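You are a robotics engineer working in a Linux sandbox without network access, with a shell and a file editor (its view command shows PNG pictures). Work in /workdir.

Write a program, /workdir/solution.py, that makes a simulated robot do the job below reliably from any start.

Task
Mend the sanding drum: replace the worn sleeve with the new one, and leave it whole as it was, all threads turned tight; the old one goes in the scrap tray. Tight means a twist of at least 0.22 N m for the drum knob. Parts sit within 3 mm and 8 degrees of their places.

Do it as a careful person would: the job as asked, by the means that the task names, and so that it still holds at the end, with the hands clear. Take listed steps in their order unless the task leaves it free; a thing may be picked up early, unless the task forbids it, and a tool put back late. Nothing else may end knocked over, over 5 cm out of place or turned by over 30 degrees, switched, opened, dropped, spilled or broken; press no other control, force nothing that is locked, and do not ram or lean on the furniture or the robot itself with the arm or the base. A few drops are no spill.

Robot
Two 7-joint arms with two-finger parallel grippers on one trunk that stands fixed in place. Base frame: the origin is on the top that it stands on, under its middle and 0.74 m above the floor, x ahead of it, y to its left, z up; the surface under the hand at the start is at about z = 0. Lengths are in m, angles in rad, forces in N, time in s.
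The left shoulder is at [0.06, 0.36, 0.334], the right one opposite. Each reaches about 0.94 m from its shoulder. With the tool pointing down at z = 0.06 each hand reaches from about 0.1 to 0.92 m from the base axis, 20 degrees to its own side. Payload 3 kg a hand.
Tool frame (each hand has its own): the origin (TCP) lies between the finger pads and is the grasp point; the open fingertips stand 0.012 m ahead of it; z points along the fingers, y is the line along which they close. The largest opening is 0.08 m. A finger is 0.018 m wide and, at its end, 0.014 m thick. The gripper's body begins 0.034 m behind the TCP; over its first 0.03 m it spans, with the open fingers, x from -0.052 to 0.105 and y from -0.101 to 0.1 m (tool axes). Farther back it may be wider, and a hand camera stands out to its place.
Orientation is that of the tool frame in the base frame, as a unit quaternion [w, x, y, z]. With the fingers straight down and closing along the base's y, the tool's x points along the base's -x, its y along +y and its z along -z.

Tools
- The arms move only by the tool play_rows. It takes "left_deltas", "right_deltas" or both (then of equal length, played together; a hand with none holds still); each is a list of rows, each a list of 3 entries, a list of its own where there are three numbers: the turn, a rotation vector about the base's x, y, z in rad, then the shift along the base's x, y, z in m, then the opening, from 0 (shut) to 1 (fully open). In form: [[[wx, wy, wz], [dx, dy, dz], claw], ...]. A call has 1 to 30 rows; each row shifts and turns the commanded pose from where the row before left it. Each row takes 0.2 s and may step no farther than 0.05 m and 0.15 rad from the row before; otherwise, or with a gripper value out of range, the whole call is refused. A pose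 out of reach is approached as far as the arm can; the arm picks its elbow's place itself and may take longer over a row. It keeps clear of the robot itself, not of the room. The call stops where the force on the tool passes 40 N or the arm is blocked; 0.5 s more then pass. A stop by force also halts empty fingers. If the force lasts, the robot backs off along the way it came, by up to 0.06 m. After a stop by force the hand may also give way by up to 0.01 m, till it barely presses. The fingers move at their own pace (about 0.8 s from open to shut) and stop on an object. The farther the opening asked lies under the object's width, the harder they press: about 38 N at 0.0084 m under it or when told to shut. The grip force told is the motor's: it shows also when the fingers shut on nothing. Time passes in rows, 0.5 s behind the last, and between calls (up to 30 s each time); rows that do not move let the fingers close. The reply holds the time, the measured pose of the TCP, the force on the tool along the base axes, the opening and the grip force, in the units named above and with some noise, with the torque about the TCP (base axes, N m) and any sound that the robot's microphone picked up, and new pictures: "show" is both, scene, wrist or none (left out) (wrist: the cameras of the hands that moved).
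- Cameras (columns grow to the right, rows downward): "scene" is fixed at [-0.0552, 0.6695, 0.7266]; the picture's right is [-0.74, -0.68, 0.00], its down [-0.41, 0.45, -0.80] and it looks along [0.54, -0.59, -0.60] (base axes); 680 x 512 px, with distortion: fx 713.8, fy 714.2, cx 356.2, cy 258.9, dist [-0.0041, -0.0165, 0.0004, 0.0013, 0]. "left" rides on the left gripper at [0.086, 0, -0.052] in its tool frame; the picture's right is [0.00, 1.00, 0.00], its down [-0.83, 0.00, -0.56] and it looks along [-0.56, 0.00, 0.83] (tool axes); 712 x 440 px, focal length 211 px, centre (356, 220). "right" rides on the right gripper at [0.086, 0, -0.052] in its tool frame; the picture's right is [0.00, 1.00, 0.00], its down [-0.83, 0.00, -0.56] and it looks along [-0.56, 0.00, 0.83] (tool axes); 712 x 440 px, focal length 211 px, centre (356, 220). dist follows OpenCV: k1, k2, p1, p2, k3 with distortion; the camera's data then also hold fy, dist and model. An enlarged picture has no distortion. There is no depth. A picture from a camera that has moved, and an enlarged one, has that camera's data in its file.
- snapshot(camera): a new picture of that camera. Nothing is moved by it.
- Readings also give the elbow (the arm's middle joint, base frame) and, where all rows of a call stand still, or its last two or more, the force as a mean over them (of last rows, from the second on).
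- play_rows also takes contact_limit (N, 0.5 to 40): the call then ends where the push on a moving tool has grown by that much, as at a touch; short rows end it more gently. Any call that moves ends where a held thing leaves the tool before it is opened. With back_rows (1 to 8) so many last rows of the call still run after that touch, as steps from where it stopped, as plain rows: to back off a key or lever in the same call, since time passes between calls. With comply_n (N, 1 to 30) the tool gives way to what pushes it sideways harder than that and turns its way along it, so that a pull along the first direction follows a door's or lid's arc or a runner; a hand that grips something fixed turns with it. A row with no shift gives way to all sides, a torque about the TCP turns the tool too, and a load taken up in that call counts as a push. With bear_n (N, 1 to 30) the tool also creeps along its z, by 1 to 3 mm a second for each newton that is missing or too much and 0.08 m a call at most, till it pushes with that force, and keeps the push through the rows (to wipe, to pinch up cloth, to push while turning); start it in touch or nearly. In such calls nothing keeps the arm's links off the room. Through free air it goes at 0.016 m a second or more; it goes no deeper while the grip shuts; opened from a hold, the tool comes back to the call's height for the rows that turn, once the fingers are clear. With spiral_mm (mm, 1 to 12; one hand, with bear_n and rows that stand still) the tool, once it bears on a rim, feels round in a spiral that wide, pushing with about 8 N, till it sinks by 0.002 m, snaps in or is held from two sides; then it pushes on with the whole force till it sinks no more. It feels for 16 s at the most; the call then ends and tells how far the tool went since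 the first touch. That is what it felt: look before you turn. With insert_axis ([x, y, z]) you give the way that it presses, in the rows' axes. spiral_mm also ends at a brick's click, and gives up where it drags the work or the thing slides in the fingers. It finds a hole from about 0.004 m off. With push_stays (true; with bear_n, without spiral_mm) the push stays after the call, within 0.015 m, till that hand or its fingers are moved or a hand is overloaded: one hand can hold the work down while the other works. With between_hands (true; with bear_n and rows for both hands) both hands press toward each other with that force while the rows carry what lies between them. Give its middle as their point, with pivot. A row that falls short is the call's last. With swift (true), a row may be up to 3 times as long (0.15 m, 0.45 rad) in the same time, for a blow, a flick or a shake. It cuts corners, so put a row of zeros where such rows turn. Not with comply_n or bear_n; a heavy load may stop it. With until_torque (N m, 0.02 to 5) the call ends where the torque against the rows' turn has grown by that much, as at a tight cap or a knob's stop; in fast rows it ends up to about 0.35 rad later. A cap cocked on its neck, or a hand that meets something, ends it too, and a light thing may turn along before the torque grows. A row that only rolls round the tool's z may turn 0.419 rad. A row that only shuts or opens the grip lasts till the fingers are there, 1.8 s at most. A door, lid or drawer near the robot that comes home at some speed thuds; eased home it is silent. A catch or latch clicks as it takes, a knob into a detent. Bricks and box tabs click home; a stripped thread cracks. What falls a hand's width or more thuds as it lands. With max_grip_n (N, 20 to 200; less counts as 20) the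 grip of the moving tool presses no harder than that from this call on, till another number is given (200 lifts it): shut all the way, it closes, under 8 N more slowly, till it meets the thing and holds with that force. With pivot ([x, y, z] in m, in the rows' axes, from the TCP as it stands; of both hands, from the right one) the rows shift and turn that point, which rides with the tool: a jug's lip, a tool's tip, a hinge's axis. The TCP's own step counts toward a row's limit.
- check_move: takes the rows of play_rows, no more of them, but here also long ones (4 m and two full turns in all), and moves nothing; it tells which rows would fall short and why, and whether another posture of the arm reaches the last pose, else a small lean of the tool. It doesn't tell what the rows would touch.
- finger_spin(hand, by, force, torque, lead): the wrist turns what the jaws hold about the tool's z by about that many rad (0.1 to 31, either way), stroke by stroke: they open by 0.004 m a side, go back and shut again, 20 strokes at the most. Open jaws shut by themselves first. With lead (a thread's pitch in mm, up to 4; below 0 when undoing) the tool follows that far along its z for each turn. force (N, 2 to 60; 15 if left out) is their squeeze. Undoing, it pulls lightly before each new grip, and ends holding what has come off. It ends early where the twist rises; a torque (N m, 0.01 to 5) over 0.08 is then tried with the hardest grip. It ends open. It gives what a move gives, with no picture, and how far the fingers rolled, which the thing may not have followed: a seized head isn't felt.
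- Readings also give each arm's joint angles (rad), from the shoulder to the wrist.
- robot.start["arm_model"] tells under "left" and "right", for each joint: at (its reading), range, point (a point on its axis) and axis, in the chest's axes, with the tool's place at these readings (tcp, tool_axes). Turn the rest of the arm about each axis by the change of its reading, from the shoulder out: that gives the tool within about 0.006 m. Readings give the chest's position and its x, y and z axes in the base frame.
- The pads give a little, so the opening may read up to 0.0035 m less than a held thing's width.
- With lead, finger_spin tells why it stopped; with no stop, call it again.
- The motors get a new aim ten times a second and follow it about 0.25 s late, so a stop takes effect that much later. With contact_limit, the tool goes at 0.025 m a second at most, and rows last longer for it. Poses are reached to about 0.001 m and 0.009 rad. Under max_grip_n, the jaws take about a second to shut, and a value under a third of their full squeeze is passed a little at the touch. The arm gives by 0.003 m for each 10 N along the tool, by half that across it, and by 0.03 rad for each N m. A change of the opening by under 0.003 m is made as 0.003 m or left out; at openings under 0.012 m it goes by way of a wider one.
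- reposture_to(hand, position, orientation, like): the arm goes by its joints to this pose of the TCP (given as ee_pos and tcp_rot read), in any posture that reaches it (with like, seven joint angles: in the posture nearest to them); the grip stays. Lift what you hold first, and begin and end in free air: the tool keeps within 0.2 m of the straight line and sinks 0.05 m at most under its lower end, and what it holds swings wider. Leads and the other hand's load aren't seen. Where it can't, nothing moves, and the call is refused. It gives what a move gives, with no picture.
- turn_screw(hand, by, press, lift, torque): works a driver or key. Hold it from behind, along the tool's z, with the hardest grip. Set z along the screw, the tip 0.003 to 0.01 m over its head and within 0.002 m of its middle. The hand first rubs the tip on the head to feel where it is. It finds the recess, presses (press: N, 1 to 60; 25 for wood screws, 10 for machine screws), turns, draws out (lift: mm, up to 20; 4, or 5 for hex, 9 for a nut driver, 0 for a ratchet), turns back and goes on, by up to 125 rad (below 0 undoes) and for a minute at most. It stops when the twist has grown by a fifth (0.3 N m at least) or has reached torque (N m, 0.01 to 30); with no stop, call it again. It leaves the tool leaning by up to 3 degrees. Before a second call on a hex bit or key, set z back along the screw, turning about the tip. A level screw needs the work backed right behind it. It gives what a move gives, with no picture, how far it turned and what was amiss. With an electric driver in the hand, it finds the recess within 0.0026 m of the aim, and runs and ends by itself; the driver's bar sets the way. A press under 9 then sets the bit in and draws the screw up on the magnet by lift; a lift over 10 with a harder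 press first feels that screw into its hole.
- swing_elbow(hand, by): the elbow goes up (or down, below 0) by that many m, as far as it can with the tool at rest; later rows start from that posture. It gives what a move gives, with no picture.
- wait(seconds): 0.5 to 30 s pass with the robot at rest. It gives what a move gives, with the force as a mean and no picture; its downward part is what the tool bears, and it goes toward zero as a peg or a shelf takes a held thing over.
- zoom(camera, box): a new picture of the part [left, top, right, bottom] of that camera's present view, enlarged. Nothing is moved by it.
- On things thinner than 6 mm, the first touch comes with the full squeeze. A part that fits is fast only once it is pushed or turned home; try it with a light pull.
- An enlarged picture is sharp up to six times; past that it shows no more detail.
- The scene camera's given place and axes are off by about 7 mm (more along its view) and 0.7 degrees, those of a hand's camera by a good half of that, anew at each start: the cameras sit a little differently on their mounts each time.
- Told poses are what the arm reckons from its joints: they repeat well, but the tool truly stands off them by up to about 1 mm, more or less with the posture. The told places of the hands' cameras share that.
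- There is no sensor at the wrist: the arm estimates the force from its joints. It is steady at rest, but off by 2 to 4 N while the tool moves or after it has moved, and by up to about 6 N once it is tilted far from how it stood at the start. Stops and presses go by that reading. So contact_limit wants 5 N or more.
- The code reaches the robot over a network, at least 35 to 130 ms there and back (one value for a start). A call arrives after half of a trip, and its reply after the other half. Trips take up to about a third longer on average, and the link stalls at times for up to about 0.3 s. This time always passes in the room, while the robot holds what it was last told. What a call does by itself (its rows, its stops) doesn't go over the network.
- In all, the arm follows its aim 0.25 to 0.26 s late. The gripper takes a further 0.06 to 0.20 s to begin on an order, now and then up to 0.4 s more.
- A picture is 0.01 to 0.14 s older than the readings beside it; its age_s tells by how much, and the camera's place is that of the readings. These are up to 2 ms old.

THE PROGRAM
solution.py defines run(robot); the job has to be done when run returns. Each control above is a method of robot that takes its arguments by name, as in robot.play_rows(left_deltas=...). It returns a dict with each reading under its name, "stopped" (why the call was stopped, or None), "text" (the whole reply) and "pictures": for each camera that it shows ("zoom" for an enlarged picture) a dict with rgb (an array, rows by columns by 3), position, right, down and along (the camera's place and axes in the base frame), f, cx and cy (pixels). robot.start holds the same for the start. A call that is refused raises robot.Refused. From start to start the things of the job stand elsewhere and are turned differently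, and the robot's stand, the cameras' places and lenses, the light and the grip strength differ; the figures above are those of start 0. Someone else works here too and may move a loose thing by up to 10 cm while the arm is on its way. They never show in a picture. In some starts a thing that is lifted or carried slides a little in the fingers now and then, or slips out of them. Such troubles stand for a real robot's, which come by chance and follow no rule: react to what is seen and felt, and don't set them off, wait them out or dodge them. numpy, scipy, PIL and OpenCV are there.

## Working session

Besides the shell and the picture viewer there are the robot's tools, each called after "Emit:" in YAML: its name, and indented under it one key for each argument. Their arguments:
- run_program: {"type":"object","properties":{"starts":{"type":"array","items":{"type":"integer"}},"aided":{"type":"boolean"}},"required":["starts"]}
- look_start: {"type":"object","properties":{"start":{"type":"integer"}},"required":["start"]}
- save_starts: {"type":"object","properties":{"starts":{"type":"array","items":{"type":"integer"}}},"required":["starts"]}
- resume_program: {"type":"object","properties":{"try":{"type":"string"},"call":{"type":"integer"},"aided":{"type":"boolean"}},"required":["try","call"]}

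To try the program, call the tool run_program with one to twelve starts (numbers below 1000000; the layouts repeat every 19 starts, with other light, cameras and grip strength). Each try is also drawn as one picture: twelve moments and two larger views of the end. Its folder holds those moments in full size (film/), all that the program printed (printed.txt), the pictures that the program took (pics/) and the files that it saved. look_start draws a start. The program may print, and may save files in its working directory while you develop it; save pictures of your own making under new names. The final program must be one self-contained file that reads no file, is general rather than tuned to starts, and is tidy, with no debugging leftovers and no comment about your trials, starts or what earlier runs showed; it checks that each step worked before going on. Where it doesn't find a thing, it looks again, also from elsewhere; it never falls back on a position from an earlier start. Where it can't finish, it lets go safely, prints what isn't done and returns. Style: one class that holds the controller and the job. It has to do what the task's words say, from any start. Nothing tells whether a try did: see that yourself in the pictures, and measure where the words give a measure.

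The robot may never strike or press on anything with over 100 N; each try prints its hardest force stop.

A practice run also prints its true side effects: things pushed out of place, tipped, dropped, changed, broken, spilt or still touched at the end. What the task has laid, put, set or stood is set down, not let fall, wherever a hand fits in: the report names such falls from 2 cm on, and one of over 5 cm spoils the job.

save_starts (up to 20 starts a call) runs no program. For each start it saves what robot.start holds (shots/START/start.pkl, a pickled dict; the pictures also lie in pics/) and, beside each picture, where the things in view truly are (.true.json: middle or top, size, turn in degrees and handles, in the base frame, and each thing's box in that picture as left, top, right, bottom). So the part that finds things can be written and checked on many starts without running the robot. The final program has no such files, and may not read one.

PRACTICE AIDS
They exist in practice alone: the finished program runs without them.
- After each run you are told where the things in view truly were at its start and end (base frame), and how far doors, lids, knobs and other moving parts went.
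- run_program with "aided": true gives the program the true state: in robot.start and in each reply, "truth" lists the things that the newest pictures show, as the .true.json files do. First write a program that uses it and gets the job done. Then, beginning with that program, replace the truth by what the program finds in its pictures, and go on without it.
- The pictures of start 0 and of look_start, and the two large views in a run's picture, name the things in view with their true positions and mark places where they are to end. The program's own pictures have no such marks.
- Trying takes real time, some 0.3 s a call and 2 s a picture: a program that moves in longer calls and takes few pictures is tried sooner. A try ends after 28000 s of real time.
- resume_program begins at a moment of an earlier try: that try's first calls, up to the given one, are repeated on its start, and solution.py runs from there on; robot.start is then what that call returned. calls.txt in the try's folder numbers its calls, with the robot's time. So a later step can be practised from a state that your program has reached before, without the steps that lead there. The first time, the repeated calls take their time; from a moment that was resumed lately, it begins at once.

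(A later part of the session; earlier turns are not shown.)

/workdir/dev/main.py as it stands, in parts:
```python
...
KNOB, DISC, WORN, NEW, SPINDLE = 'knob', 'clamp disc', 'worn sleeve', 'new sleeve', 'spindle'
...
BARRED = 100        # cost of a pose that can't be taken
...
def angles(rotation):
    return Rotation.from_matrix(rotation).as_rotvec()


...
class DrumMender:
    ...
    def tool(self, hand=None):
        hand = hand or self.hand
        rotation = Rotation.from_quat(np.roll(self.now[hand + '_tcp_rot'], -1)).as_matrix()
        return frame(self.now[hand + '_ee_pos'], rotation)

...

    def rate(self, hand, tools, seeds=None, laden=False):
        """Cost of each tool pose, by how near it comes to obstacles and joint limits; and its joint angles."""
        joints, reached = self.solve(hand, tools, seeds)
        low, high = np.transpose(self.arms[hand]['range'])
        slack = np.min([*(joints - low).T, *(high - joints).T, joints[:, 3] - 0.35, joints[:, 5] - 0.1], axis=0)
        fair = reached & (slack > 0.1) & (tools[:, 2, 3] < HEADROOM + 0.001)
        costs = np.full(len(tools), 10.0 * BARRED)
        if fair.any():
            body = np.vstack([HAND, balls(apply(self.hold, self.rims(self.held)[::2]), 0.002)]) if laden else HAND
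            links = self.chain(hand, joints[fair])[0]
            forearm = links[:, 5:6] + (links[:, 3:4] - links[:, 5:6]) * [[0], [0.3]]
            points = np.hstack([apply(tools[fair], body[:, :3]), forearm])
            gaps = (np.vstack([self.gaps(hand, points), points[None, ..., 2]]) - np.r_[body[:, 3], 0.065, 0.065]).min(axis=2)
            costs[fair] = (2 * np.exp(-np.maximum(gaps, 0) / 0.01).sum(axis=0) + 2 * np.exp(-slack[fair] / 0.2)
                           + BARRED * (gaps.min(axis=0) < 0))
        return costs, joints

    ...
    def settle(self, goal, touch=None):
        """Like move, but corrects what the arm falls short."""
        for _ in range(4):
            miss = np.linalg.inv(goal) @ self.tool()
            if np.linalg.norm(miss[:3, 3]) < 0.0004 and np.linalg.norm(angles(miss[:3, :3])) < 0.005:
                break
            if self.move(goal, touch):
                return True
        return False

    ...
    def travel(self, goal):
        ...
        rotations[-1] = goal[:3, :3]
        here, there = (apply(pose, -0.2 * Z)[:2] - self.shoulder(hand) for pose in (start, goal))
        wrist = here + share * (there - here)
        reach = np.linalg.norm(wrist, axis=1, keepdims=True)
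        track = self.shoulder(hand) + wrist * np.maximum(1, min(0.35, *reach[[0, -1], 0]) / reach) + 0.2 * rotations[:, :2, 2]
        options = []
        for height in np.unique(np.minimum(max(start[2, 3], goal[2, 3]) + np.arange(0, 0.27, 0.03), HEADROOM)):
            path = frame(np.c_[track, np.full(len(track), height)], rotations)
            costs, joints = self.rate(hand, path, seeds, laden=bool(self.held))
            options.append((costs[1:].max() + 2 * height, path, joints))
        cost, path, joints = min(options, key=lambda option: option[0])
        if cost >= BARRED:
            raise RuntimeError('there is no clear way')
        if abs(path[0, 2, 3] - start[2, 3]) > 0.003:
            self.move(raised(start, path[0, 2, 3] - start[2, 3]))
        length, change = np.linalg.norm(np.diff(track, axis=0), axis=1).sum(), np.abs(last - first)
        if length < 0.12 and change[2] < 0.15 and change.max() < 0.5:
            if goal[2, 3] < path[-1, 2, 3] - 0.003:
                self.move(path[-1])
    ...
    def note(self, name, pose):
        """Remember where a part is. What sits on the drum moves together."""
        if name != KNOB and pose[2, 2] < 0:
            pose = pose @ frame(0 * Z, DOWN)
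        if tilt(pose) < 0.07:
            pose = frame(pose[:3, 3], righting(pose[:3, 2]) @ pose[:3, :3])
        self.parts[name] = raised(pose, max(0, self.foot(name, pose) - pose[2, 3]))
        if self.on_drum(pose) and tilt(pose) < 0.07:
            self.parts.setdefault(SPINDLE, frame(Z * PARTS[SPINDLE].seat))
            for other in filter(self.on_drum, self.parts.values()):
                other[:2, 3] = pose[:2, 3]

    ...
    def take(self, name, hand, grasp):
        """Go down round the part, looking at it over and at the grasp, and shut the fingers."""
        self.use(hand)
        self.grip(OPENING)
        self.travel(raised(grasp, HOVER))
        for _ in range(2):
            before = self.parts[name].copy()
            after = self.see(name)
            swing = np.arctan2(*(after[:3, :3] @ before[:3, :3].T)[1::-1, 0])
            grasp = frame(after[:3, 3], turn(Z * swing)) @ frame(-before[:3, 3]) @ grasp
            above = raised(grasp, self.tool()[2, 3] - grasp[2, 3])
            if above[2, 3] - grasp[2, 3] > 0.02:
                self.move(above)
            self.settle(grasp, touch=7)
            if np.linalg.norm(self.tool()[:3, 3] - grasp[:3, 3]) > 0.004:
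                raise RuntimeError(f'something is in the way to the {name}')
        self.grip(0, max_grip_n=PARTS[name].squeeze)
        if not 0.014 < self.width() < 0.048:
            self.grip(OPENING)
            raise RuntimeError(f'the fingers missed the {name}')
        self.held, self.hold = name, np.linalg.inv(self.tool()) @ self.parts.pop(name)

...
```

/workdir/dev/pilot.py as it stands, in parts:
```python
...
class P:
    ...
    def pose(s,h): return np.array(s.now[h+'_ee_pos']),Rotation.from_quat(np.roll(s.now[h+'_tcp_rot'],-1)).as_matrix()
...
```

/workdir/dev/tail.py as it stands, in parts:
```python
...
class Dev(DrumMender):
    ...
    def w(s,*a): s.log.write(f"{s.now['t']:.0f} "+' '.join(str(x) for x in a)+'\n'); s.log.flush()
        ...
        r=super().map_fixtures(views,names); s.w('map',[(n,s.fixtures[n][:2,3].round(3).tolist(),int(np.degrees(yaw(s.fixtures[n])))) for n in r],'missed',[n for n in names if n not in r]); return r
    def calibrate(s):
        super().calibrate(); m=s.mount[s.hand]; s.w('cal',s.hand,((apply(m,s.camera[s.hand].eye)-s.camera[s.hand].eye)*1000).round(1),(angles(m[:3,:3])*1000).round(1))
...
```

```bash
cd /workdir; python - <<'E'
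import re
p='dev/main.py'; s=open(p).read()
def rep(a,b):
    global s
    assert s.count(a)==1,(a,s.count(a)); s=s.replace(a,b)
rep("if name != KNOB and pose[2, 2] < 0:","if name != KNOB and pose[2, 2] < -0.5:")
rep("def rate(self, hand, tools, seeds=None, laden=False):","def rate(self, hand, tools, seeds=None, laden=False, margin=0.1):")
rep("fair = reached & (slack > 0.1) &","fair = reached & (slack > margin) &")
rep("2 * np.exp(-slack[fair] / 0.2)","2 * np.exp(-np.maximum(slack[fair], 0) / 0.2)")
rep("""            costs, joints = self.rate(hand, path, seeds, laden=bool(self.held))
            options.append((costs[1:].max() + 2 * height, path, joints))
""","""            costs, joints = self.rate(hand, path, seeds, laden=bool(self.held), margin=-1)
            cramped = np.argmin(costs[:10] >= BARRED)       # a cramped start is left at the greatest height
            options.append((costs[cramped:].max() + (40 - 50 * height if cramped else 2 * height), path, joints))
""")
rep("""        for _ in range(4):
            miss = np.linalg.inv(goal) @ self.tool()
            if np.linalg.norm(miss[:3, 3]) < 0.0004 and np.linalg.norm(angles(miss[:3, :3])) < 0.005:""","""        for _ in range(5):
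            miss = np.linalg.inv(goal) @ self.tool()
            if np.linalg.norm(miss[:3, 3]) < 0.0007 and np.linalg.norm(angles(miss[:3, :3])) < 0.01:""")
rep("""            swing = np.arctan2(*(after[:3, :3] @ before[:3, :3].T)[1::-1, 0])
""","""            swing = angles(after[:3, :3] @ before[:3, :3].T)[2]
            if abs(swing) > 0.55:
                raise RuntimeError(f'the {name} has been turned')
""")
open(p,'w').write(s)
p='dev/tail.py'; s=open(p).read()
rep("    def calibrate(s):","""    def settle(s,goal,touch=None):
        r=super().settle(goal,touch); m=np.linalg.inv(goal)@s.tool(); s.w('  settled',(m[:3,3]*1000).round(1),(angles(m[:3,:3])*1000).round(0),r); return r
    def calibrate(s):""")
open(p,'w').write(s)
E
cat dev/main.py dev/tail.py > solution.py; grep -h -E 'finger|spiral' runs/01[78]_start*/log.txt | sed 's/ F \[[^]]*\]//' | cut -c1-260 | head -50
```

```text
211   c finger r {'by': -31} [0.3366, 0.1045, 0.1688] w 0.0553 q [-0.04, 0.47, 1.09, 2.22, -0.6, 0.78, -3.55] ['fingers rolled: -17.279', 'strokes: 6']
307   c finger r {'by': -31} [0.3364, 0.104, 0.173] w 0.0553 q [-0.01, 0.43, 1.06, 2.22, -0.54, 0.79, -3.58] ['fingers rolled: -17.802', 'strokes: 6']
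344   c finger r {'by': -31} [0.3369, 0.1048, 0.178] w 0.0362 q [0.46, 0.24, 0.58, 2.24, -0.2, 0.71, -3.28] ['fingers rolled: -3.665', 'strokes: 2', 'stopped: it has come off its thread and is still held']
496   c play_r r {'spiral_mm': 4} [0.3362, 0.104, 0.1201] w 0.0425 q [0.94, 0.41, 0.05, 2.07, 0.18, 0.92, -2.67] ['the right tool went since the first touch: [-0.0009, -0.0003, -0.0092]', 'stopped in row 3 (right hand): it sank and bears again, or is held from
540   c play_r r {'spiral_mm': 4} [0.3358, 0.1046, 0.1437] w 0.0416 q [0.98, 0.27, 0.05, 2.26, -0.04, 0.61, 1.46] ['the right tool went since the first touch: [0.0, -0.0004, -0.0207]', 'stopped in row 3 (right hand): it sank and bears again, or is held from tw
663   c finger r {'by': 31} [0.3358, 0.1041, 0.1685] w 0.0554 q [0.9, 0.22, 0.13, 2.26, -0.03, 0.66, 1.85] ['fingers rolled: 19.373', 'strokes: 7']
764   c finger r {'by': 31} [0.3357, 0.1039, 0.1651] w 0.0554 q [0.76, 0.23, 0.27, 2.26, -0.12, 0.66, 0.6] ['fingers rolled: 19.059', 'strokes: 8', 'stopped: the twist at the wrist rose to the torque asked for']
195   c finger r {'by': -31} [0.3695, -0.0776, 0.1689] w 0.0554 q [0.67, -0.09, 0.07, 2.66, 0.01, 0.57, -3.32] ['fingers rolled: -16.581', 'strokes: 6']
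286   c finger r {'by': -31} [0.3688, -0.0786, 0.172] w 0.0554 q [0.68, -0.1, 0.06, 2.66, 0.01, 0.57, -3.3] ['fingers rolled: -16.755', 'strokes: 6']
333   c finger r {'by': -31} [0.3693, -0.0787, 0.1786] w 0.0362 q [0.83, -0.12, -0.1, 2.66, -0.02, 0.59, -3.26] ['fingers rolled: -7.33', 'strokes: 3', 'stopped: it has come off its thread and is still held']
732   c finger r {'by': 31} [0.3694, -0.0788, 0.1698] w 0.0554 q [0.32, -0.1, 0.43, 2.66, 0.08, 0.57, 1.65] ['fingers rolled: 20.071', 'strokes: 7']
831   c finger r {'by': 31} [0.3697, -0.0792, 0.1653] w 0.0554 q [0.43, -0.08, 0.32, 2.66, 0.05, 0.56, 0.04] ['fingers rolled: 18.867', 'strokes: 8', 'stopped: the twist at the wrist rose to the torque asked for']
204   c finger r {'by': -31} [0.2343, 0.0359, 0.1686] w 0.0553 q [0.83, -0.05, 0.33, 2.62, 0.02, 0.57, -3.18] ['fingers rolled: -16.057', 'strokes: 6']
295   c finger r {'by': -31} [0.2345, 0.0358, 0.1731] w 0.0553 q [0.86, -0.06, 0.3, 2.62, 0.03, 0.59, -3.18] ['fingers rolled: -16.755', 'strokes: 6']
342   c finger r {'by': -31} [0.2337, 0.0358, 0.179] w 0.036 q [1.08, -0.08, 0.08, 2.62, 0.01, 0.6, -3.17] ['fingers rolled: -7.33', 'strokes: 3', 'stopped: it has come off its thread and is still held']
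478 SETBACK RuntimeError('the fingers missed the new sleeve')
755   c finger r {'by': 31} [0.2341, 0.036, 0.1692] w 0.0556 q [0.62, -0.06, 0.55, 2.61, 0.06, 0.59, 1.57] ['fingers rolled: 20.071', 'strokes: 7']
854   c finger r {'by': 31} [0.2338, 0.0364, 0.1658] w 0.0556 q [0.7, -0.05, 0.47, 2.62, 0.04, 0.55, -0.53] ['fingers rolled: 18.151', 'strokes: 8', 'stopped: the twist at the wrist rose to the torque asked for']
200   c finger r {'by': -31} [0.4226, 0.0538, 0.1711] w 0.0551 q [-0.15, 0.45, 1.02, 2.19, -0.55, 0.78, -3.59] ['fingers rolled: -17.453', 'strokes: 6']
296   c finger r {'by': -31} [0.4226, 0.0545, 0.174] w 0.0559 q [-0.16, 0.44, 1.03, 2.18, -0.54, 0.79, -3.6] ['fingers rolled: -17.802', 'strokes: 6']
334   c finger r {'by': -31} [0.4223, 0.0554, 0.1794] w 0.0363 q [-0.08, 0.38, 0.95, 2.19, -0.44, 0.77, -3.65] ['fingers rolled: -5.236', 'strokes: 2', 'stopped: it has come off its thread and is still held']
198   c finger r {'by': -31} [0.2614, -0.0113, 0.1693] w 0.0552 q [1.02, -0.13, 0.02, 2.7, 0.03, 0.57, -3.48] ['fingers rolled: -16.93', 'strokes: 6']
290   c finger r {'by': -31} [0.2614, -0.0111, 0.1729] w 0.0552 q [0.98, -0.14, 0.07, 2.71, 0.01, 0.58, -3.28] ['fingers rolled: -16.581', 'strokes: 6']
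325   c finger r {'by': -31} [0.2615, -0.0102, 0.1771] w 0.0361 q [1.32, -0.15, -0.28, 2.7, -0.09, 0.59, -3.38] ['fingers rolled: -4.363', 'strokes: 2', 'stopped: it has come off its thread and is still held']
205   c finger r {'by': -31} [0.2737, 0.1408, 0.1694] w 0.0554 q [0.1, 0.46, 1.07, 2.22, -0.58, 0.77, -3.54] ['fingers rolled: -16.93', 'strokes: 6']
299   c finger r {'by': -31} [0.2733, 0.1414, 0.172] w 0.0554 q [0.28, 0.36, 0.9, 2.21, -0.42, 0.76, -3.14] ['fingers rolled: -16.232', 'strokes: 6']
335   c finger r {'by': -31} [0.274, 0.1401, 0.1782] w 0.0362 q [0.21, 0.36, 0.96, 2.22, -0.44, 0.75, -3.65] ['fingers rolled: -4.712', 'strokes: 2', 'stopped: it has come off its thread and is still held']
195   c finger r {'by': -31} [0.2733, -0.0422, 0.169] w 0.0554 q [1.09, -0.19, -0.12, 2.78, -0.04, 0.54, -3.44] ['fingers rolled: -17.279', 'strokes: 6']
287   c finger r {'by': -31} [0.2737, -0.0421, 0.1729] w 0.0554 q [1.11, -0.2, -0.14, 2.78, -0.04, 0.55, -3.44] ['fingers rolled: -16.755', 'strokes: 6']
319   c finger r {'by': -31} [0.2738, -0.0418, 0.1785] w 0.0363 q [1.37, -0.23, -0.42, 2.76, -0.16, 0.6, -3.36] ['fingers rolled: -4.189', 'strokes: 2', 'stopped: it has come off its thread and is still held']
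582   c play_r r {'spiral_mm': 4} [0.2736, -0.0425, 0.1204] w 0.0421 q [0.94, 0.17, 0.01, 2.44, 0.09, 1.03, -3.05] ['the right tool went since the first touch: [-0.0005, -0.0015, -0.0352]', 'stopped in row 3 (right hand): it sank and bears again, or is held fr
747   c finger r {'by': 31} [0.2732, -0.0421, 0.169] w 0.0554 q [-0.1, -0.41, 1.18, 2.74, 0.64, 0.67, 2.08] ['fingers rolled: 20.769', 'strokes: 7']
845   c finger r {'by': 31} [0.2733, -0.042, 0.1654] w 0.0558 q [0.28, -0.22, 0.75, 2.76, 0.3, 0.58, 0.24] ['fingers rolled: 17.296', 'strokes: 7', 'stopped: the twist at the wrist rose to the torque asked for']
```

Emit:
run_program:
  starts: [2,4,18,1,3,5,7,8]
  aided: true

```text
start 2: the program ran to its end; ended at 799 s after 359 calls; force stops 0; side effects: none; picture: runs/019_start2/film.png
truly, at the start (base frame, m): sanding drum middle [0.261, -0.011, 0.075], turned -113.0 degrees; new sleeve middle [0.427, 0.171, 0.021], turned -87.0 degrees; clamp disc middle [0.261, -0.011, 0.132], turned -113.0 degrees; drum knob middle [0.261, -0.011, 0.154], turned -113.0 degrees; worn sleeve middle [0.261, -0.011, 0.09], turned -113.0 degrees; scrap tray top [0.319, -0.254, 0.004], turned 97.0 degrees; leaflet middle [0.551, -0.088, 0.133], turned -88.0 degrees; scrap tray middle [0.319, -0.254, 0.018], turned -83.0 degrees; spares board middle [0.276, 0.224, 0.012], turned -83.0 degrees
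truly, at the end (base frame, m): sanding drum middle [0.261, -0.011, 0.075], turned -113.0 degrees; new sleeve middle [0.261, -0.011, 0.09], turned 16.0 degrees; clamp disc middle [0.26, -0.011, 0.132], turned 6.0 degrees; drum knob middle [0.261, -0.011, 0.154], turned 64.0 degrees; worn sleeve middle [0.32, -0.257, 0.042], turned 117.0 degrees; scrap tray top [0.319, -0.254, 0.004], turned 97.0 degrees
Setback: the clamp disc slipped out of the fingers
The drum is mended.

start 4: the program ran to its end; ended at 436 s after 225 calls; force stops 0; side effects: none; picture: runs/019_start4/film.png
truly, at the start (base frame, m): sanding drum middle [0.274, 0.143, 0.075], turned -139.0 degrees; new sleeve middle [0.366, 0.205, 0.021], turned 34.0 degrees; clamp disc middle [0.274, 0.143, 0.132], turned -139.0 degrees; drum knob middle [0.274, 0.143, 0.154], turned -139.0 degrees; worn sleeve middle [0.274, 0.143, 0.09], turned -139.0 degrees; scrap tray top [0.353, -0.139, 0.004], turned 68.0 degrees; leaflet middle [0.575, 0.018, 0.133], turned -86.0 degrees; scrap tray middle [0.353, -0.139, 0.018], turned -112.0 degrees; spares board middle [0.332, 0.362, 0.012], turned -80.0 degrees
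truly, at the end (base frame, m): sanding drum middle [0.273, 0.142, 0.075], turned -138.0 degrees; new sleeve middle [0.364, 0.204, 0.021], turned 34.0 degrees; clamp disc middle [0.209, -0.032, 0.004], turned 53.0 degrees; drum knob middle [0.39, 0.057, 0.019], turned -105.0 degrees; worn sleeve middle [0.273, 0.142, 0.09], turned -139.0 degrees; scrap tray top [0.353, -0.139, 0.004], turned 68.0 degrees; spares board middle [0.332, 0.362, 0.012], turned -80.0 degrees
Setback: the worn sleeve slipped out of the fingers
Setback: there is no way to take the worn sleeve
Setback: there is no way to take the worn sleeve
Setback: there is no way to take the worn sleeve
Setback: there is no way to take the worn sleeve
Setback: there is no way to take the worn sleeve
Setback: there is no way to take the worn sleeve
Setback: there is no way to take the worn sleeve
Setback: there is no way to take the worn sleeve
Setback: there is no way to take the worn sleeve
Setback: there is no way to take the worn sleeve
Setback: there is no way to take the worn sleeve
Setback: there is no way to take the worn sleeve
Setback: there is no way to take the worn sleeve
Not done: put the worn sleeve in the scrap tray; fit the new sleeve; fit the clamp disc; screw the knob tight; check the scrap tray

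start 18: the program ran to its end; ended at 772 s after 362 calls; force stops 0; side effects: none; picture: runs/019_start18/film.png
truly, at the start (base frame, m): sanding drum middle [0.423, 0.055, 0.075], turned -65.0 degrees; new sleeve middle [0.359, 0.174, 0.021], turned -176.0 degrees; clamp disc middle [0.423, 0.055, 0.132], turned -65.0 degrees; drum knob middle [0.423, 0.055, 0.154], turned -65.0 degrees; worn sleeve middle [0.423, 0.055, 0.09], turned -65.0 degrees; scrap tray top [0.369, -0.168, 0.004], turned 103.0 degrees; scrap tray middle [0.369, -0.168, 0.018], turned -77.0 degrees; spares board middle [0.35, 0.319, 0.012], turned -88.0 degrees; leaflet middle [0.636, 0.119, 0.133], turned -94.0 degrees
truly, at the end (base frame, m): sanding drum middle [0.422, 0.056, 0.075], turned -65.0 degrees; new sleeve middle [0.423, 0.056, 0.09], turned -87.0 degrees; clamp disc middle [0.422, 0.057, 0.132], turned -150.0 degrees; drum knob middle [0.422, 0.056, 0.154], turned 90.0 degrees; worn sleeve middle [0.368, -0.168, 0.042], turned -53.0 degrees; scrap tray top [0.37, -0.168, 0.004], turned 103.0 degrees; spares board middle [0.35, 0.319, 0.012], turned -88.0 degrees
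Setback: it found no way there; nothing moved
Setback: it found no way there; nothing moved
Setback: it found no way there; nothing moved
Setback: it found no way there; nothing moved
Setback: it found no way there; nothing moved
The drum is mended.

start 1: the program ran to its end; ended at 758 s after 345 calls; force stops 0; side effects: none; picture: runs/019_start1/film.png
truly, at the start (base frame, m): sanding drum middle [0.311, -0.015, 0.075], turned -76.0 degrees; new sleeve middle [0.333, 0.236, 0.047], turned 69.0 degrees; clamp disc middle [0.311, -0.015, 0.132], turned -76.0 degrees; drum knob middle [0.311, -0.015, 0.154], turned -76.0 degrees; worn sleeve middle [0.311, -0.015, 0.09], turned -76.0 degrees; scrap tray top [0.299, -0.303, 0.004], turned 73.0 degrees; leaflet middle [0.541, 0.077, 0.133], turned -99.0 degrees; scrap tray middle [0.299, -0.303, 0.018], turned -107.0 degrees
truly, at the end (base frame, m): sanding drum middle [0.311, -0.015, 0.075], turned -76.0 degrees; drum knob middle [0.311, -0.015, 0.154], turned 144.0 degrees; worn sleeve middle [0.301, -0.305, 0.042], turned 120.0 degrees; scrap tray top [0.3, -0.303, 0.004], turned 73.0 degrees; scrap tray middle [0.3, -0.303, 0.018], turned -107.0 degrees
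Setback: the new sleeve slipped out of the fingers
The drum is mended.

start 3: the program ran to its end; ended at 799 s after 369 calls; force stops 0; side effects: none; picture: runs/019_start3/film.png
truly, at the start (base frame, m): sanding drum middle [0.33, 0.022, 0.075], turned -111.0 degrees; new sleeve middle [0.293, 0.261, 0.047], turned -169.0 degrees; clamp disc middle [0.33, 0.022, 0.132], turned -111.0 degrees; drum knob middle [0.33, 0.022, 0.154], turned -111.0 degrees; worn sleeve middle [0.33, 0.022, 0.09], turned -111.0 degrees; scrap tray top [0.343, -0.244, 0.004], turned 88.0 degrees; scrap tray middle [0.343, -0.244, 0.018], turned -92.0 degrees; leaflet middle [0.563, 0.036, 0.133], turned -84.0 degrees
truly, at the end (base frame, m): sanding drum middle [0.329, 0.019, 0.075], turned -111.0 degrees; new sleeve middle [0.329, 0.019, 0.09], turned -97.0 degrees; clamp disc middle [0.329, 0.019, 0.132], turned -30.0 degrees; drum knob middle [0.329, 0.019, 0.154], turned 85.0 degrees; worn sleeve middle [0.343, -0.24, 0.042], turned -60.0 degrees; scrap tray top [0.343, -0.246, 0.004], turned 88.0 degrees
Setback: the new sleeve was not where it was expected
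The drum is mended.

start 5: the program ran to its end; ended at 746 s after 353 calls; force stops 0; side effects: none; picture: runs/019_start5/film.png
truly, at the start (base frame, m): sanding drum middle [0.388, 0.079, 0.075], turned -102.0 degrees; new sleeve middle [0.387, 0.348, 0.047], turned 150.0 degrees; clamp disc middle [0.388, 0.079, 0.132], turned -102.0 degrees; drum knob middle [0.388, 0.079, 0.154], turned -102.0 degrees; worn sleeve middle [0.388, 0.079, 0.09], turned -102.0 degrees; scrap tray top [0.324, -0.197, 0.004], turned 69.0 degrees; spares board middle [0.314, 0.315, 0.012], turned -76.0 degrees; scrap tray middle [0.324, -0.197, 0.018], turned -111.0 degrees; leaflet middle [0.6, 0.061, 0.133], turned -89.0 degrees
truly, at the end (base frame, m): sanding drum middle [0.386, 0.078, 0.075], turned -102.0 degrees; new sleeve middle [0.386, 0.078, 0.09], turned -23.0 degrees; clamp disc middle [0.387, 0.078, 0.132], turned -63.0 degrees; drum knob middle [0.386, 0.078, 0.154], turned -56.0 degrees; worn sleeve middle [0.323, -0.2, 0.042], turned -117.0 degrees; scrap tray top [0.324, -0.197, 0.004], turned 69.0 degrees; spares board middle [0.314, 0.315, 0.012], turned -76.0 degrees
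Setback: the knob was not where it was expected
The drum is mended.

start 7: the program ran to its end; ended at 487 s after 262 calls; force stops 0; side effects: none; picture: runs/019_start7/film.png
truly, at the start (base frame, m): sanding drum middle [0.274, 0.002, 0.075], turned -114.0 degrees; new sleeve middle [0.314, 0.285, 0.047], turned -149.0 degrees; clamp disc middle [0.274, 0.002, 0.132], turned -114.0 degrees; drum knob middle [0.274, 0.002, 0.154], turned -114.0 degrees; worn sleeve middle [0.274, 0.002, 0.09], turned -114.0 degrees; scrap tray top [0.266, -0.315, 0.004], turned 85.0 degrees; leaflet middle [0.535, -0.031, 0.133], turned -90.0 degrees; spares board middle [0.253, 0.264, 0.012], turned -92.0 degrees; scrap tray middle [0.266, -0.315, 0.018], turned -95.0 degrees
truly, at the end (base frame, m): sanding drum middle [0.274, 0.002, 0.075], turned -114.0 degrees; new sleeve middle [0.314, 0.285, 0.047], turned -149.0 degrees; clamp disc middle [0.508, -0.387, 0.004], turned -179.0 degrees; drum knob middle [0.359, -0.116, 0.019], turned 180.0 degrees; worn sleeve middle [0.509, 0.334, 0.038], turned -58.0 degrees; scrap tray top [0.266, -0.315, 0.004], turned 85.0 degrees; scrap tray middle [0.266, -0.315, 0.018], turned -95.0 degrees
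Setback: there is no clear way
Setback: there is no clear way
Setback: there is no clear way
Setback: there is no clear way
Setback: there is no clear way
Setback: there is no clear way
Setback: there is no clear way
Setback: there is no clear way
Setback: there is no clear way
Setback: there is no clear way
Setback: there is no clear way
Setback: there is no clear way
Setback: there is no clear way
Setback: there is no clear way
Not done: put the worn sleeve in the scrap tray; fit the new sleeve; fit the clamp disc; screw the knob tight; check the scrap tray

start 8: the program ran to its end; ended at 510 s after 252 calls; force stops 0; side effects: none; picture: runs/019_start8/film.png
truly, at the start (base frame, m): sanding drum middle [0.336, -0.021, 0.075], turned -111.0 degrees; new sleeve middle [0.399, 0.265, 0.047], turned -118.0 degrees; clamp disc middle [0.336, -0.021, 0.132], turned -111.0 degrees; drum knob middle [0.336, -0.021, 0.154], turned -111.0 degrees; worn sleeve middle [0.336, -0.021, 0.09], turned -111.0 degrees; scrap tray top [0.34, -0.226, 0.004], turned 106.0 degrees; scrap tray middle [0.34, -0.226, 0.018], turned -74.0 degrees; leaflet middle [0.651, 0.067, 0.133], turned -92.0 degrees; spares board middle [0.413, 0.269, 0.012], turned -107.0 degrees
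truly, at the end (base frame, m): sanding drum middle [0.336, -0.023, 0.075], turned -111.0 degrees; new sleeve middle [0.336, -0.022, 0.09], turned -125.0 degrees; clamp disc middle [0.615, -0.304, 0.004], turned -36.0 degrees; drum knob middle [0.241, 0.126, 0.019], turned 157.0 degrees; worn sleeve middle [0.341, -0.229, 0.042], turned 141.0 degrees; scrap tray top [0.34, -0.227, 0.004], turned 106.0 degrees
Setback: the clamp disc was not where it was expected
Setback: there is no way to take the clamp disc
Setback: there is no way to take the clamp disc
Setback: there is no way to take the clamp disc
Setback: there is no way to take the clamp disc
Setback: there is no way to take the clamp disc
Setback: there is no way to take the clamp disc
Setback: there is no way to take the clamp disc
Setback: there is no way to take the clamp disc
Setback: there is no way to take the clamp disc
Setback: there is no way to take the clamp disc
Setback: there is no way to take the clamp disc
Setback: there is no way to take the clamp disc
Setback: there is no way to take the clamp disc
Not done: fit the clamp disc; screw the knob tight; check the scrap tray
```

```bash
cd /workdir; cat > dev/ctx.sh <<'E'
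#!/bin/bash
# ctx.sh dir [nth setback] [before] [after]
f=runs/$1/log.txt; n=$(grep -n -E "SETBACK" $f | sed -n "${2:-1}p" | cut -d: -f1)
a=$((n-${3:-8})); [ $a -lt 1 ] && a=1
sed -n "$a,$((n+${4:-4}))p" $f | grep -v settled | sed 's/ F \[[^]]*\]//; s/  c play_r/ p/; s/  c repost/ R/; s/contact_limit/cl/' | cut -c1-${5:-230}
E
chmod +x dev/ctx.sh; echo == 4; dev/ctx.sh 019_start4 1 14 14; echo == 7; dev/ctx.sh 019_start7 1 6 2; grep -E 'TAKE|LOWER' runs/019_start7/log.txt | head -14; echo == 18;  dev/ctx.sh 019_start18 1 6 16 400
```

```text
== 4
400  p r  [0.2729, 0.1432, 0.182] w 0.0659 q [1.14, 0.2, 0.03, 2.23, -0.02, 0.7, -1.35] 
404  p r {'cl': 7} [0.2732, 0.1425, 0.1211] w 0.0659 q [1.13, 0.33, 0.04, 2.24, -0.02, 0.57, -1.34] 
405  p r {'cl': 7} [0.2735, 0.1426, 0.12] w 0.0659 q [1.13, 0.34, 0.04, 2.23, -0.03, 0.58, -1.34] 
405  p r {'cl': 7} [0.2725, 0.1429, 0.1201] w 0.0659 q [1.13, 0.33, 0.04, 2.24, -0.03, 0.56, -1.35] 
405 sight 33 worn sleeve  1 0.85  ([0.2729, 0.143, 0.0897], 0.4) d [-0.   0.3  0.2] err [-0.6 -0.8  0.3] truetilt 0
406  p r {'cl': 7} [0.2722, 0.1428, 0.1211] w 0.0659 q [1.13, 0.33, 0.04, 2.24, -0.03, 0.57, -1.34] 
407  p r {'cl': 7} [0.274, 0.1436, 0.1212] w 0.0659 q [1.12, 0.33, 0.04, 2.24, -0.03, 0.57, -1.34] 
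408  p r {'cl': 7} [0.2725, 0.1429, 0.1197] w 0.0659 q [1.13, 0.34, 0.04, 2.23, -0.03, 0.58, -1.34] 
409  p r {'cl': 7} [0.2724, 0.1428, 0.1212] w 0.0659 q [1.12, 0.33, 0.04, 2.24, -0.03, 0.57, -1.34] 
409  p r {'cl': 7} [0.2734, 0.1426, 0.121] w 0.0659 q [1.12, 0.33, 0.04, 2.24, -0.03, 0.57, -1.35] 
412  p r {'max_grip_n': 20} [0.2734, 0.1424, 0.1208] w 0.0421 q [1.12, 0.33, 0.04, 2.24, -0.03, 0.57, -1.35] 
414  p r  [0.2729, 0.1426, 0.2084] w 0.023 q [1.1, 0.16, 0.07, 2.21, -0.02, 0.77, -1.36] ['stopped in row 5 (right hand): the held thing left the tool; the commanded pose is now the measured one']
414 SETBACK RuntimeError('the worn sleeve slipped out of the fingers')
415  p r  [0.2732, 0.1424, 0.2606] w 0.0 q [1.09, 0.08, 0.08, 2.17, -0.01, 0.9, -1.36] 
419  R r  [0.2427, 0.1428, 0.2598] w 0.0 q [1.13, 0.05, 0.09, 2.21, -0.01, 0.88, 1.23] 
420  p r  [0.2427, 0.1427, 0.2598] w 0.0 q [1.13, 0.05, 0.09, 2.21, -0.01, 0.88, 1.22] 
420 map [('drum base', [0.272, 0.144], 40), ('scrap tray', [0.356, -0.144], 70), ('spares board', [0.332, 0.364], 9)] missed []
420 sight 34 worn sleeve  11 0.58  ([0.2823, 0.1423, 0.0493], 20.2) d [-6.6 -1.4  7.3] err [-9.2  0.3 40.8] truetilt 0
420 SETBACK RuntimeError('there is no way to take the worn sleeve')
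420 SETBACK RuntimeError('there is no way to take the worn sleeve')
420 SETBACK RuntimeError('there is no way to take the worn sleeve')
420 SETBACK RuntimeError('there is no way to take the worn sleeve')
420 SETBACK RuntimeError('there is no way to take the worn sleeve')
420 SETBACK RuntimeError('there is no way to take the worn sleeve')
420 SETBACK RuntimeError('there is no way to take the worn sleeve')
420 SETBACK RuntimeError('there is no way to take the worn sleeve')
420 SETBACK RuntimeError('there is no way to take the worn sleeve')
== 7
428  p l  [0.2744, 0.0023, 0.2805] w 0.0422 q [1.03, -0.33, 0.0, 2.57, 0.0, 0.91, 0.07] 
429  R l  [0.2992, -0.1079, 0.2795] w 0.0422 q [1.02, 0.01, 0.07, 2.19, 0.05, 0.98, 0.38] 
431  R l  [0.3233, -0.228, 0.2799] w 0.0422 q [1.09, 0.38, 0.03, 1.68, 0.11, 1.16, 0.68] 
433  R l  [0.3455, -0.3375, 0.2803] w 0.0422 q [1.12, 0.88, 0.03, 0.85, 0.14, 1.52, 0.96] 
434  p l  [0.346, -0.3374, 0.2384] w 0.0422 q [1.12, 0.89, 0.03, 0.94, 0.14, 1.43, 0.95] 
434 map [('scrap tray', [0.264, -0.316], 85)] missed []
434 SETBACK RuntimeError('there is no clear way')
436  p l  [0.3424, -0.3293, 0.2392] w 0.0422 q [1.12, 0.83, 0.03, 1.03, 0.14, 1.39, 0.95] 
436 map [('scrap tray', [0.264, -0.316], 85)] missed []
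114 TAKE knob right [0.275 0.002 0.166] lean 0.0 yaw 0.1
200 TAKE knob right [0.274 0.002 0.169] lean 0.0 yaw 0.1
289 TAKE knob right [0.274 0.002 0.172] lean 0.0 yaw 0.09
347 LOWER knob table [ 0.3604 -0.1157  0.0496] hold [ 0.6  0.4 10.8] [-0.   -0.01 -1.  ]
352 TAKE clamp disc right [0.274 0.002 0.141] lean 0.1 yaw 1.13
384 LOWER clamp disc table [ 0.5091 -0.3861  0.0344] hold [-1.4  0.8  9.5] [ 0.13 -0.   -0.99]
390 TAKE worn sleeve left [0.274 0.002 0.121] lean 0.0 yaw -0.96
474 LOWER worn sleeve table [0.5102 0.3346 0.0678] hold [-0.7  0.4 30.3] [ 0. -0. -1.]
== 18
441 sight 37 new sleeve  1 0.89  ([0.3592, 0.1754, 0.021], 90.2) d [-0.1 -0.  -0.1] err [-1.1 -0.3 -0.9] truetilt 90
443  p r {'max_grip_n': 20} [0.3574, 0.2065, 0.0259] w 0.0411 q [1.15, 1.16, 0.06, 1.01, -0.34, 1.63, -0.35] 
446  p r  [0.3577, 0.2065, 0.1592] w 0.0411 q [1.14, 0.93, 0.07, 1.07, -0.34, 1.78, -0.4] 
446 REFUSED reposture_to it found no way there; nothing moved {'hand': 'right', 'position': [0.24522531777574264, 0.07727962057677112, 0.1591231584650636], 'orientation': [0.3048007782753504, 0.8926344650896676, -0.28089358513995827, -0.17719760473563065], 'like': [1.0511079844108862, 0.4283734681818404, 0.0295, 1.9375384404402993, 0.21276987511125273, 1.4682535245265331, -1.5480048045641253]}
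446 SETBACK Refused('it found no way there; nothing moved')
446 REFUSED reposture_to it found no way there; nothing moved {'hand': 'right', 'position': [0.245738966388531, 0.07725646706259097, 0.1592], 'orientation': [0.3004514609801021, 0.8986856367571441, -0.26172535179514556, -0.18328362204254933], 'like': [1.0445164199513028, 0.4280706383816607, 0.036, 1.937685588604681, 0.20972754274705652, 1.4669493959780548, -1.589350552825475]}
446 SETBACK Refused('it found no way there; nothing moved')
446 REFUSED reposture_to it found no way there; nothing moved {'hand': 'right', 'position': [0.245738966388531, 0.07725646706259097, 0.1592], 'orientation': [0.3004514609801021, 0.8986856367571441, -0.26172535179514556, -0.18328362204254933], 'like': [1.0445164199513028, 0.4280706383816607, 0.036, 1.937685588604681, 0.20972754274705652, 1.4669493959780548, -1.589350552825475]}
446 SETBACK Refused('it found no way there; nothing moved')
446 REFUSED reposture_to it found no way there; nothing moved {'hand': 'right', 'position': [0.24524315419889503, 0.061561827303361155, 0.1592], 'orientation': [0.30285953144851896, 0.8978296566567804, -0.2611518957124418, -0.18433040770352963], 'like': [1.0322794975360476, 0.39620589164801917, 0.036, 1.9899547434922522, 0.20384196484902178, 1.45457656080467, -1.6026942947175822]}
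446 SETBACK Refused('it found no way there; nothing moved')
446 REFUSED reposture_to it found no way there; nothing moved {'hand': 'right', 'position': [0.26207713658041015, 0.07018424072639663, 0.1592], 'orientation': [0.33298848274722576, 0.9124939829848148, -0.19677740223927478, -0.13323683928317956], 'like': [1.0645873067039116, 0.4609555566477974, 0.036, 1.8825468550813151, 0.0678329943496611, 1.5277957630611136, -1.6426906436558386]}
446 SETBACK Refused('it found no way there; nothing moved')
451  R r  [0.2615, 0.0612, 0.1588] w 0.0411 q [0.98, 0.42, 0.07, 1.96, 0.17, 1.47, -1.59] 
454  R r  [0.2146, -0.0336, 0.1588] w 0.0411 q [0.78, 0.12, 0.06, 2.47, 0.63, 1.28, -2.72] 
455  p r  [0.2148, -0.0333, 0.0992] w 0.0411 q [0.78, 0.28, 0.08, 2.46, 0.66, 1.16, -2.8] 
455 sight 38 new sleeve held 1 0.79  ([0.2097, -0.0324, 0.0656], 1.0) d [-0.2  1.2 -2.5] err [ 0.7 -0.6 -0.2] truetilt 179
456  p r  [0.2149, -0.0342, 0.102] w 0.0411 q [0.78, 0.26, 0.08, 2.46, 0.65, 1.15, -2.78] 
456 LOWER new sleeve table [ 0.2103 -0.0337  0.0683] hold [22.4 -0.7 25.6] [-0.75  0.   -0.66]
459  p r {'cl': 6} [0.2151, -0.0345, 0.0715] w 0.0411 q [0.82, 0.35, 0.04, 2.44, 0.68, 1.1, -2.83] ['stopped in row 10 (right hand): the force on the tool changed by as much as was asked; the commanded pose now ']
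```

```bash
cd /workdir; echo == 8; dev/ctx.sh 019_start8 1 18 3; grep -E 'TAKE|LOWER|map' runs/019_start8/log.txt | cut -c1-170 | head -24; for s in 2 1; do echo == $s; dev/ctx.sh 019_start$s 1 3 12; done
```

```text
== 8
465 LOWER new sleeve drum [ 0.3354 -0.0228  0.196 ] hold [ 9.   0.3 29.3] [-0.3  -0.   -0.95]
472  p l {'cl': 9} [0.3352, -0.0227, 0.1222] w 0.0416 q [0.99, 0.26, -0.08, 2.3, 0.22, 0.87, -2.79] ['stopped in row 29 (left hand): the force on the tool changed by as much as was asked; the commanded pose now l']
472 lowered short 1.5
473  p l  [0.3359, -0.0229, 0.1229] w 0.0655 q [0.98, 0.26, -0.08, 2.29, 0.22, 0.87, -2.79] 
475  p l  [0.3356, -0.0224, 0.1823] w 0.0655 q [0.97, 0.13, -0.07, 2.28, 0.18, 1.0, -2.75] 
475 sight 40 new sleeve  1 0.86  ([0.3351, -0.0231, 0.09], 0.2) d [ 0.1 -0.3 -1.5] err [-0.4  1.4  0.1] truetilt 0
475 STEP bring ('clamp disc', 'drum') real 280
475 TAKE clamp disc left [ 0.54  -0.264  0.013] lean 0.0 yaw -2.74
476  p l  [0.3359, -0.0227, 0.1824] w 0.0655 q [0.97, 0.14, -0.07, 2.28, 0.18, 1.0, -2.75] 
478  R l  [0.4407, -0.1407, 0.1823] w 0.0655 q [0.99, 0.49, -0.1, 1.76, 0.12, 1.04, -2.31] 
480  R l  [0.5407, -0.2636, 0.1822] w 0.0655 q [0.94, 0.99, -0.05, 0.91, 0.05, 1.24, -1.85] 
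482  p l  [0.5402, -0.2645, 0.0735] w 0.0655 q [0.93, 1.14, -0.04, 0.92, 0.04, 1.07, -1.84] 
482 sight 41 clamp disc  1 0.00 FAIL ([0.5515, -0.2677, 0.0033], 3.7) d [11.1 -3.6 -0.7] err [-27.3 -36.8   0.4] truetilt 0
486  p l  [0.5403, -0.2651, 0.2596] w 0.0655 q [0.92, 0.96, -0.01, 0.77, 0.0, 1.4, -1.83] 
490  R l  [0.5104, -0.2643, 0.2596] w 0.0655 q [0.96, 0.83, -0.02, 1.0, 0.02, 1.31, 0.94] 
491  p l  [0.5103, -0.2648, 0.2602] w 0.0655 q [0.96, 0.84, -0.02, 0.99, 0.02, 1.32, 0.94] 
491 map [] missed ['drum base', 'scrap tray', 'spares board']
491 sight 42 clamp disc  21 0.66  ([0.6866, -0.1497, 0.0254], 67.5) d [-12.7 -22.1  17.4] err [-71.2 154.4 -22.5] truetilt 0
491 SETBACK RuntimeError('the clamp disc was not where it was expected')
491 SETBACK RuntimeError('there is no way to take the clamp disc')
491 SETBACK RuntimeError('there is no way to take the clamp disc')
491 SETBACK RuntimeError('there is no way to take the clamp disc')
19 map [('leaflet', [0.568, 0.068], 89), ('drum base', [0.332, -0.024], 70), ('scrap tray', [0.336, -0.228], 105), ('spares board', [0.408, 0.26], 75)] missed []
23 map [('drum base', [0.328, -0.024], 70)] missed []
76 map [('drum base', [0.336, -0.032], 70), ('scrap tray', [0.344, -0.248], 105), ('spares board', [0.416, 0.26], 160)] missed ['leaflet']
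82 map [('drum base', [0.332, -0.028], 70)] missed []
114 map [('drum base', [0.336, -0.024], 70), ('scrap tray', [0.34, -0.224], 105), ('spares board', [0.412, 0.268], 75)] missed []
114 TAKE knob right [ 0.336 -0.023  0.166] lean 0.0 yaw 0.15
200 TAKE knob right [ 0.337 -0.022  0.169] lean 0.0 yaw -0.01
288 TAKE knob right [ 0.337 -0.023  0.173] lean 0.0 yaw -0.02
342 LOWER knob table [0.2398 0.1261 0.0479] hold [ 0.3 -0.5 10.9] [-0.01  0.01 -1.  ]
347 TAKE clamp disc right [ 0.336 -0.023  0.141] lean 0.0 yaw 2.27
376 LOWER clamp disc table [ 0.5401 -0.2644  0.0343] hold [-1.7  1.2  9.5] [-0.01  0.01 -1.  ]
381 TAKE worn sleeve left [ 0.336 -0.023  0.121] lean 0.0 yaw -0.87
419 map [('scrap tray', [0.34, -0.228], 105)] missed []
426 LOWER worn sleeve scrap tray [ 0.3398 -0.2283  0.0723] hold [ 0.3 -0.4 30.7] [-0.01 -0.   -1.  ]
432 TAKE new sleeve left [0.4   0.264 0.077] lean 0.3 yaw 2.88
465 LOWER new sleeve drum [ 0.3354 -0.0228  0.196 ] hold [ 9.   0.3 29.3] [-0.3  -0.   -0.95]
475 TAKE clamp disc left [ 0.54  -0.264  0.013] lean 0.0 yaw -2.74
491 map [] missed ['drum base', 'scrap tray', 'spares board']
== 2
368  R r  [0.3401, 0.1229, 0.2312] w 0.0414 q [0.95, 0.15, 0.1, 2.15, -0.03, 0.84, -0.73] 
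371  R r  [0.4201, 0.258, 0.2316] w 0.0414 q [1.03, 0.61, 0.01, 1.45, -0.01, 1.08, 1.04] 
373  p r  [0.4204, 0.2583, 0.0909] w 0.0 q [1.03, 0.81, 0.01, 1.48, -0.02, 0.85, 1.06] ['heard: thud', 'stopped in row 8 (right hand): the held thing left the tool; the commanded pose is now the measured one']
373 SETBACK RuntimeError('the clamp disc slipped out of the fingers')
376  p r  [0.4203, 0.2585, 0.2603] w 0.0 q [1.03, 0.59, 0.02, 1.41, -0.02, 1.15, 1.06] 
376  p r  [0.3906, 0.258, 0.2595] w 0.0 q [1.05, 0.54, 0.04, 1.5, -0.02, 1.11, 1.09] 
376 map [] missed ['drum base', 'scrap tray', 'spares board']
376 sight 30 clamp disc  21 0.89  ([0.4196, 0.2572, 0.0043], 2.6) d [ 0.4 -0.4 -3.7] err [ 0.4 -0.8 -0.3] truetilt 0
376 STEP bring ('worn sleeve', 'scrap tray') real 225
376 TAKE worn sleeve left [ 0.26  -0.011  0.121] lean 0.0 yaw -0.87
386  p r  [0.3909, 0.2581, 0.2809] w 0.0 q [1.05, 0.52, 0.04, 1.47, -0.02, 1.16, 1.09] 
387  R r  [0.3699, 0.1219, 0.2799] w 0.0 q [1.02, 0.13, -0.02, 2.05, -0.0, 0.97, 1.39] 
389  R r  [0.3517, 0.0096, 0.2805] w 0.0 q [0.96, -0.16, -0.05, 2.4, -0.02, 0.92, 1.64] 
390  R r  [0.3305, -0.1253, 0.28] w 0.0 q [0.66, -0.53, 0.05, 2.73, 0.02, 0.94, 1.81] 
391  R r  [0.3729, -0.2336, 0.2795] w 0.0 q [0.36, -0.6, 0.03, 2.79, 0.01, 0.96, 1.88] 
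393  R r  [0.3943, -0.4098, 0.2802] w 0.0 q [-0.17, -0.6, 0.02, 2.78, 0.01, 0.96, 1.74] 
== 1
425  p l {'max_grip_n': 20} [0.3321, 0.2354, 0.078] w 0.0413 q [0.47, 0.06, -0.03, 2.77, -0.05, 0.7, -3.17] 
426  p l  [0.3314, 0.2359, 0.1544] w 0.0269 q [0.47, -0.19, -0.02, 2.77, -0.04, 0.96, -3.18] ['stopped in row 5 (left hand): the held thing left the tool; the commanded pose is now the measured one']
426 SETBACK RuntimeError('the new sleeve slipped out of the fingers')
428  p l  [0.3312, 0.2354, 0.2798] w 0.0 q [0.48, -0.47, -0.02, 2.64, -0.04, 1.36, -3.19] 
434  R l  [0.3535, 0.2355, 0.2796] w 0.0 q [0.34, -0.55, 0.03, 2.71, 0.09, 1.16, 0.31] 
435  p l  [0.3537, 0.2364, 0.2608] w 0.0 q [0.34, -0.52, 0.03, 2.74, 0.09, 1.1, 0.3] 
435 map [('drum base', [0.308, -0.016], 105), ('spares board', [0.3, 0.244], 0)] missed ['scrap tray']
435 sight 38 new sleeve  11 0.75  ([0.341, 0.2346, 0.0399], 0.2) d [18.3 -0.5 -2.1] err [-1.4 -0.4  7. ] truetilt 0
435 TAKE new sleeve left [0.341 0.235 0.071] lean 0.3 yaw 2.88
441  p l  [0.3536, 0.2365, 0.2609] w 0.0659 q [0.34, -0.52, 0.03, 2.74, 0.09, 1.1, 0.31] 
442  p l  [0.3532, 0.2363, 0.2803] w 0.0659 q [0.33, -0.55, 0.03, 2.71, 0.09, 1.16, 0.31] 
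447  R l  [0.3411, 0.2343, 0.2796] w 0.0659 q [0.44, -0.5, -0.04, 2.67, 0.02, 1.27, -3.0] 
449  p l  [0.3405, 0.2347, 0.131] w 0.0659 q [0.46, -0.15, -0.06, 2.81, 0.05, 0.77, -3.04] 
449 sight 39 new sleeve  1 0.93  ([0.3395, 0.2352, 0.0468], 0.1) d [-1.5  0.6  6.9] err [-1.4  0.2  0.6] truetilt 0
450  p l  [0.3401, 0.2357, 0.1312] w 0.0659 q [0.46, -0.15, -0.06, 2.82, 0.04, 0.77, -3.04] 
```

```bash
cd /workdir; cat dev/mont.py; ls runs/019_start8/pics | tail -8; python - <<'E'
import cv2,glob,sys
sys.path.insert(0,'dev')
from mont import mont
import numpy as np
f=sorted(glob.glob('runs/019_start8/pics/*left*.png'))
print(f[-3:])
a=cv2.imread(f[-1]); b=cv2.resize(cv2.imread('runs/019_start8/s042.jpg'),(440,440)); c=cv2.resize(cv2.imread('runs/019_start4/s034.jpg'),(440,440))
g=sorted(glob.glob('runs/019_start4/pics/*right*.png')); d=cv2.imread(g[-1])
cv2.imwrite('/tmp/m.png',np.vstack([np.hstack([a,b]),np.hstack([d,c])]))
E
```

```text
import sys,pickle,numpy as np,cv2
def mont(ims,cols):
    h=max(i.shape[0] for i in ims); w=max(i.shape[1] for i in ims)
    rows=(len(ims)+cols-1)//cols
    M=np.zeros((rows*h,cols*w,3),np.uint8)
    for k,i in enumerate(ims):
        M[k//cols*h:k//cols*h+i.shape[0],k%cols*w:k%cols*w+i.shape[1]]=i
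    return M
if __name__=='__main__':
    for cam in ['scene','left','right']:
        for part,rg in enumerate([range(0,9),range(9,19)]):
            ims=[]
            for s in rg:
                im=pickle.load(open(f'shots/{s}/start.pkl','rb'))['pictures'][cam]['rgb'][:,:,::-1].copy()
                cv2.putText(im,str(s),(10,30),0,1,(0,255,255),2); ims.append(im)
            cv2.imwrite(f'dev/m_{cam}_{part}.png',mont(ims,3))
265_zoom.json
265_zoom.png
271_zoom.json
271_zoom.png
275_left.json
275_left.png
276_zoom.json
276_zoom.png
['runs/019_start8/pics/025_left.png', 'runs/019_start8/pics/227_left.png', 'runs/019_start8/pics/275_left.png']
```

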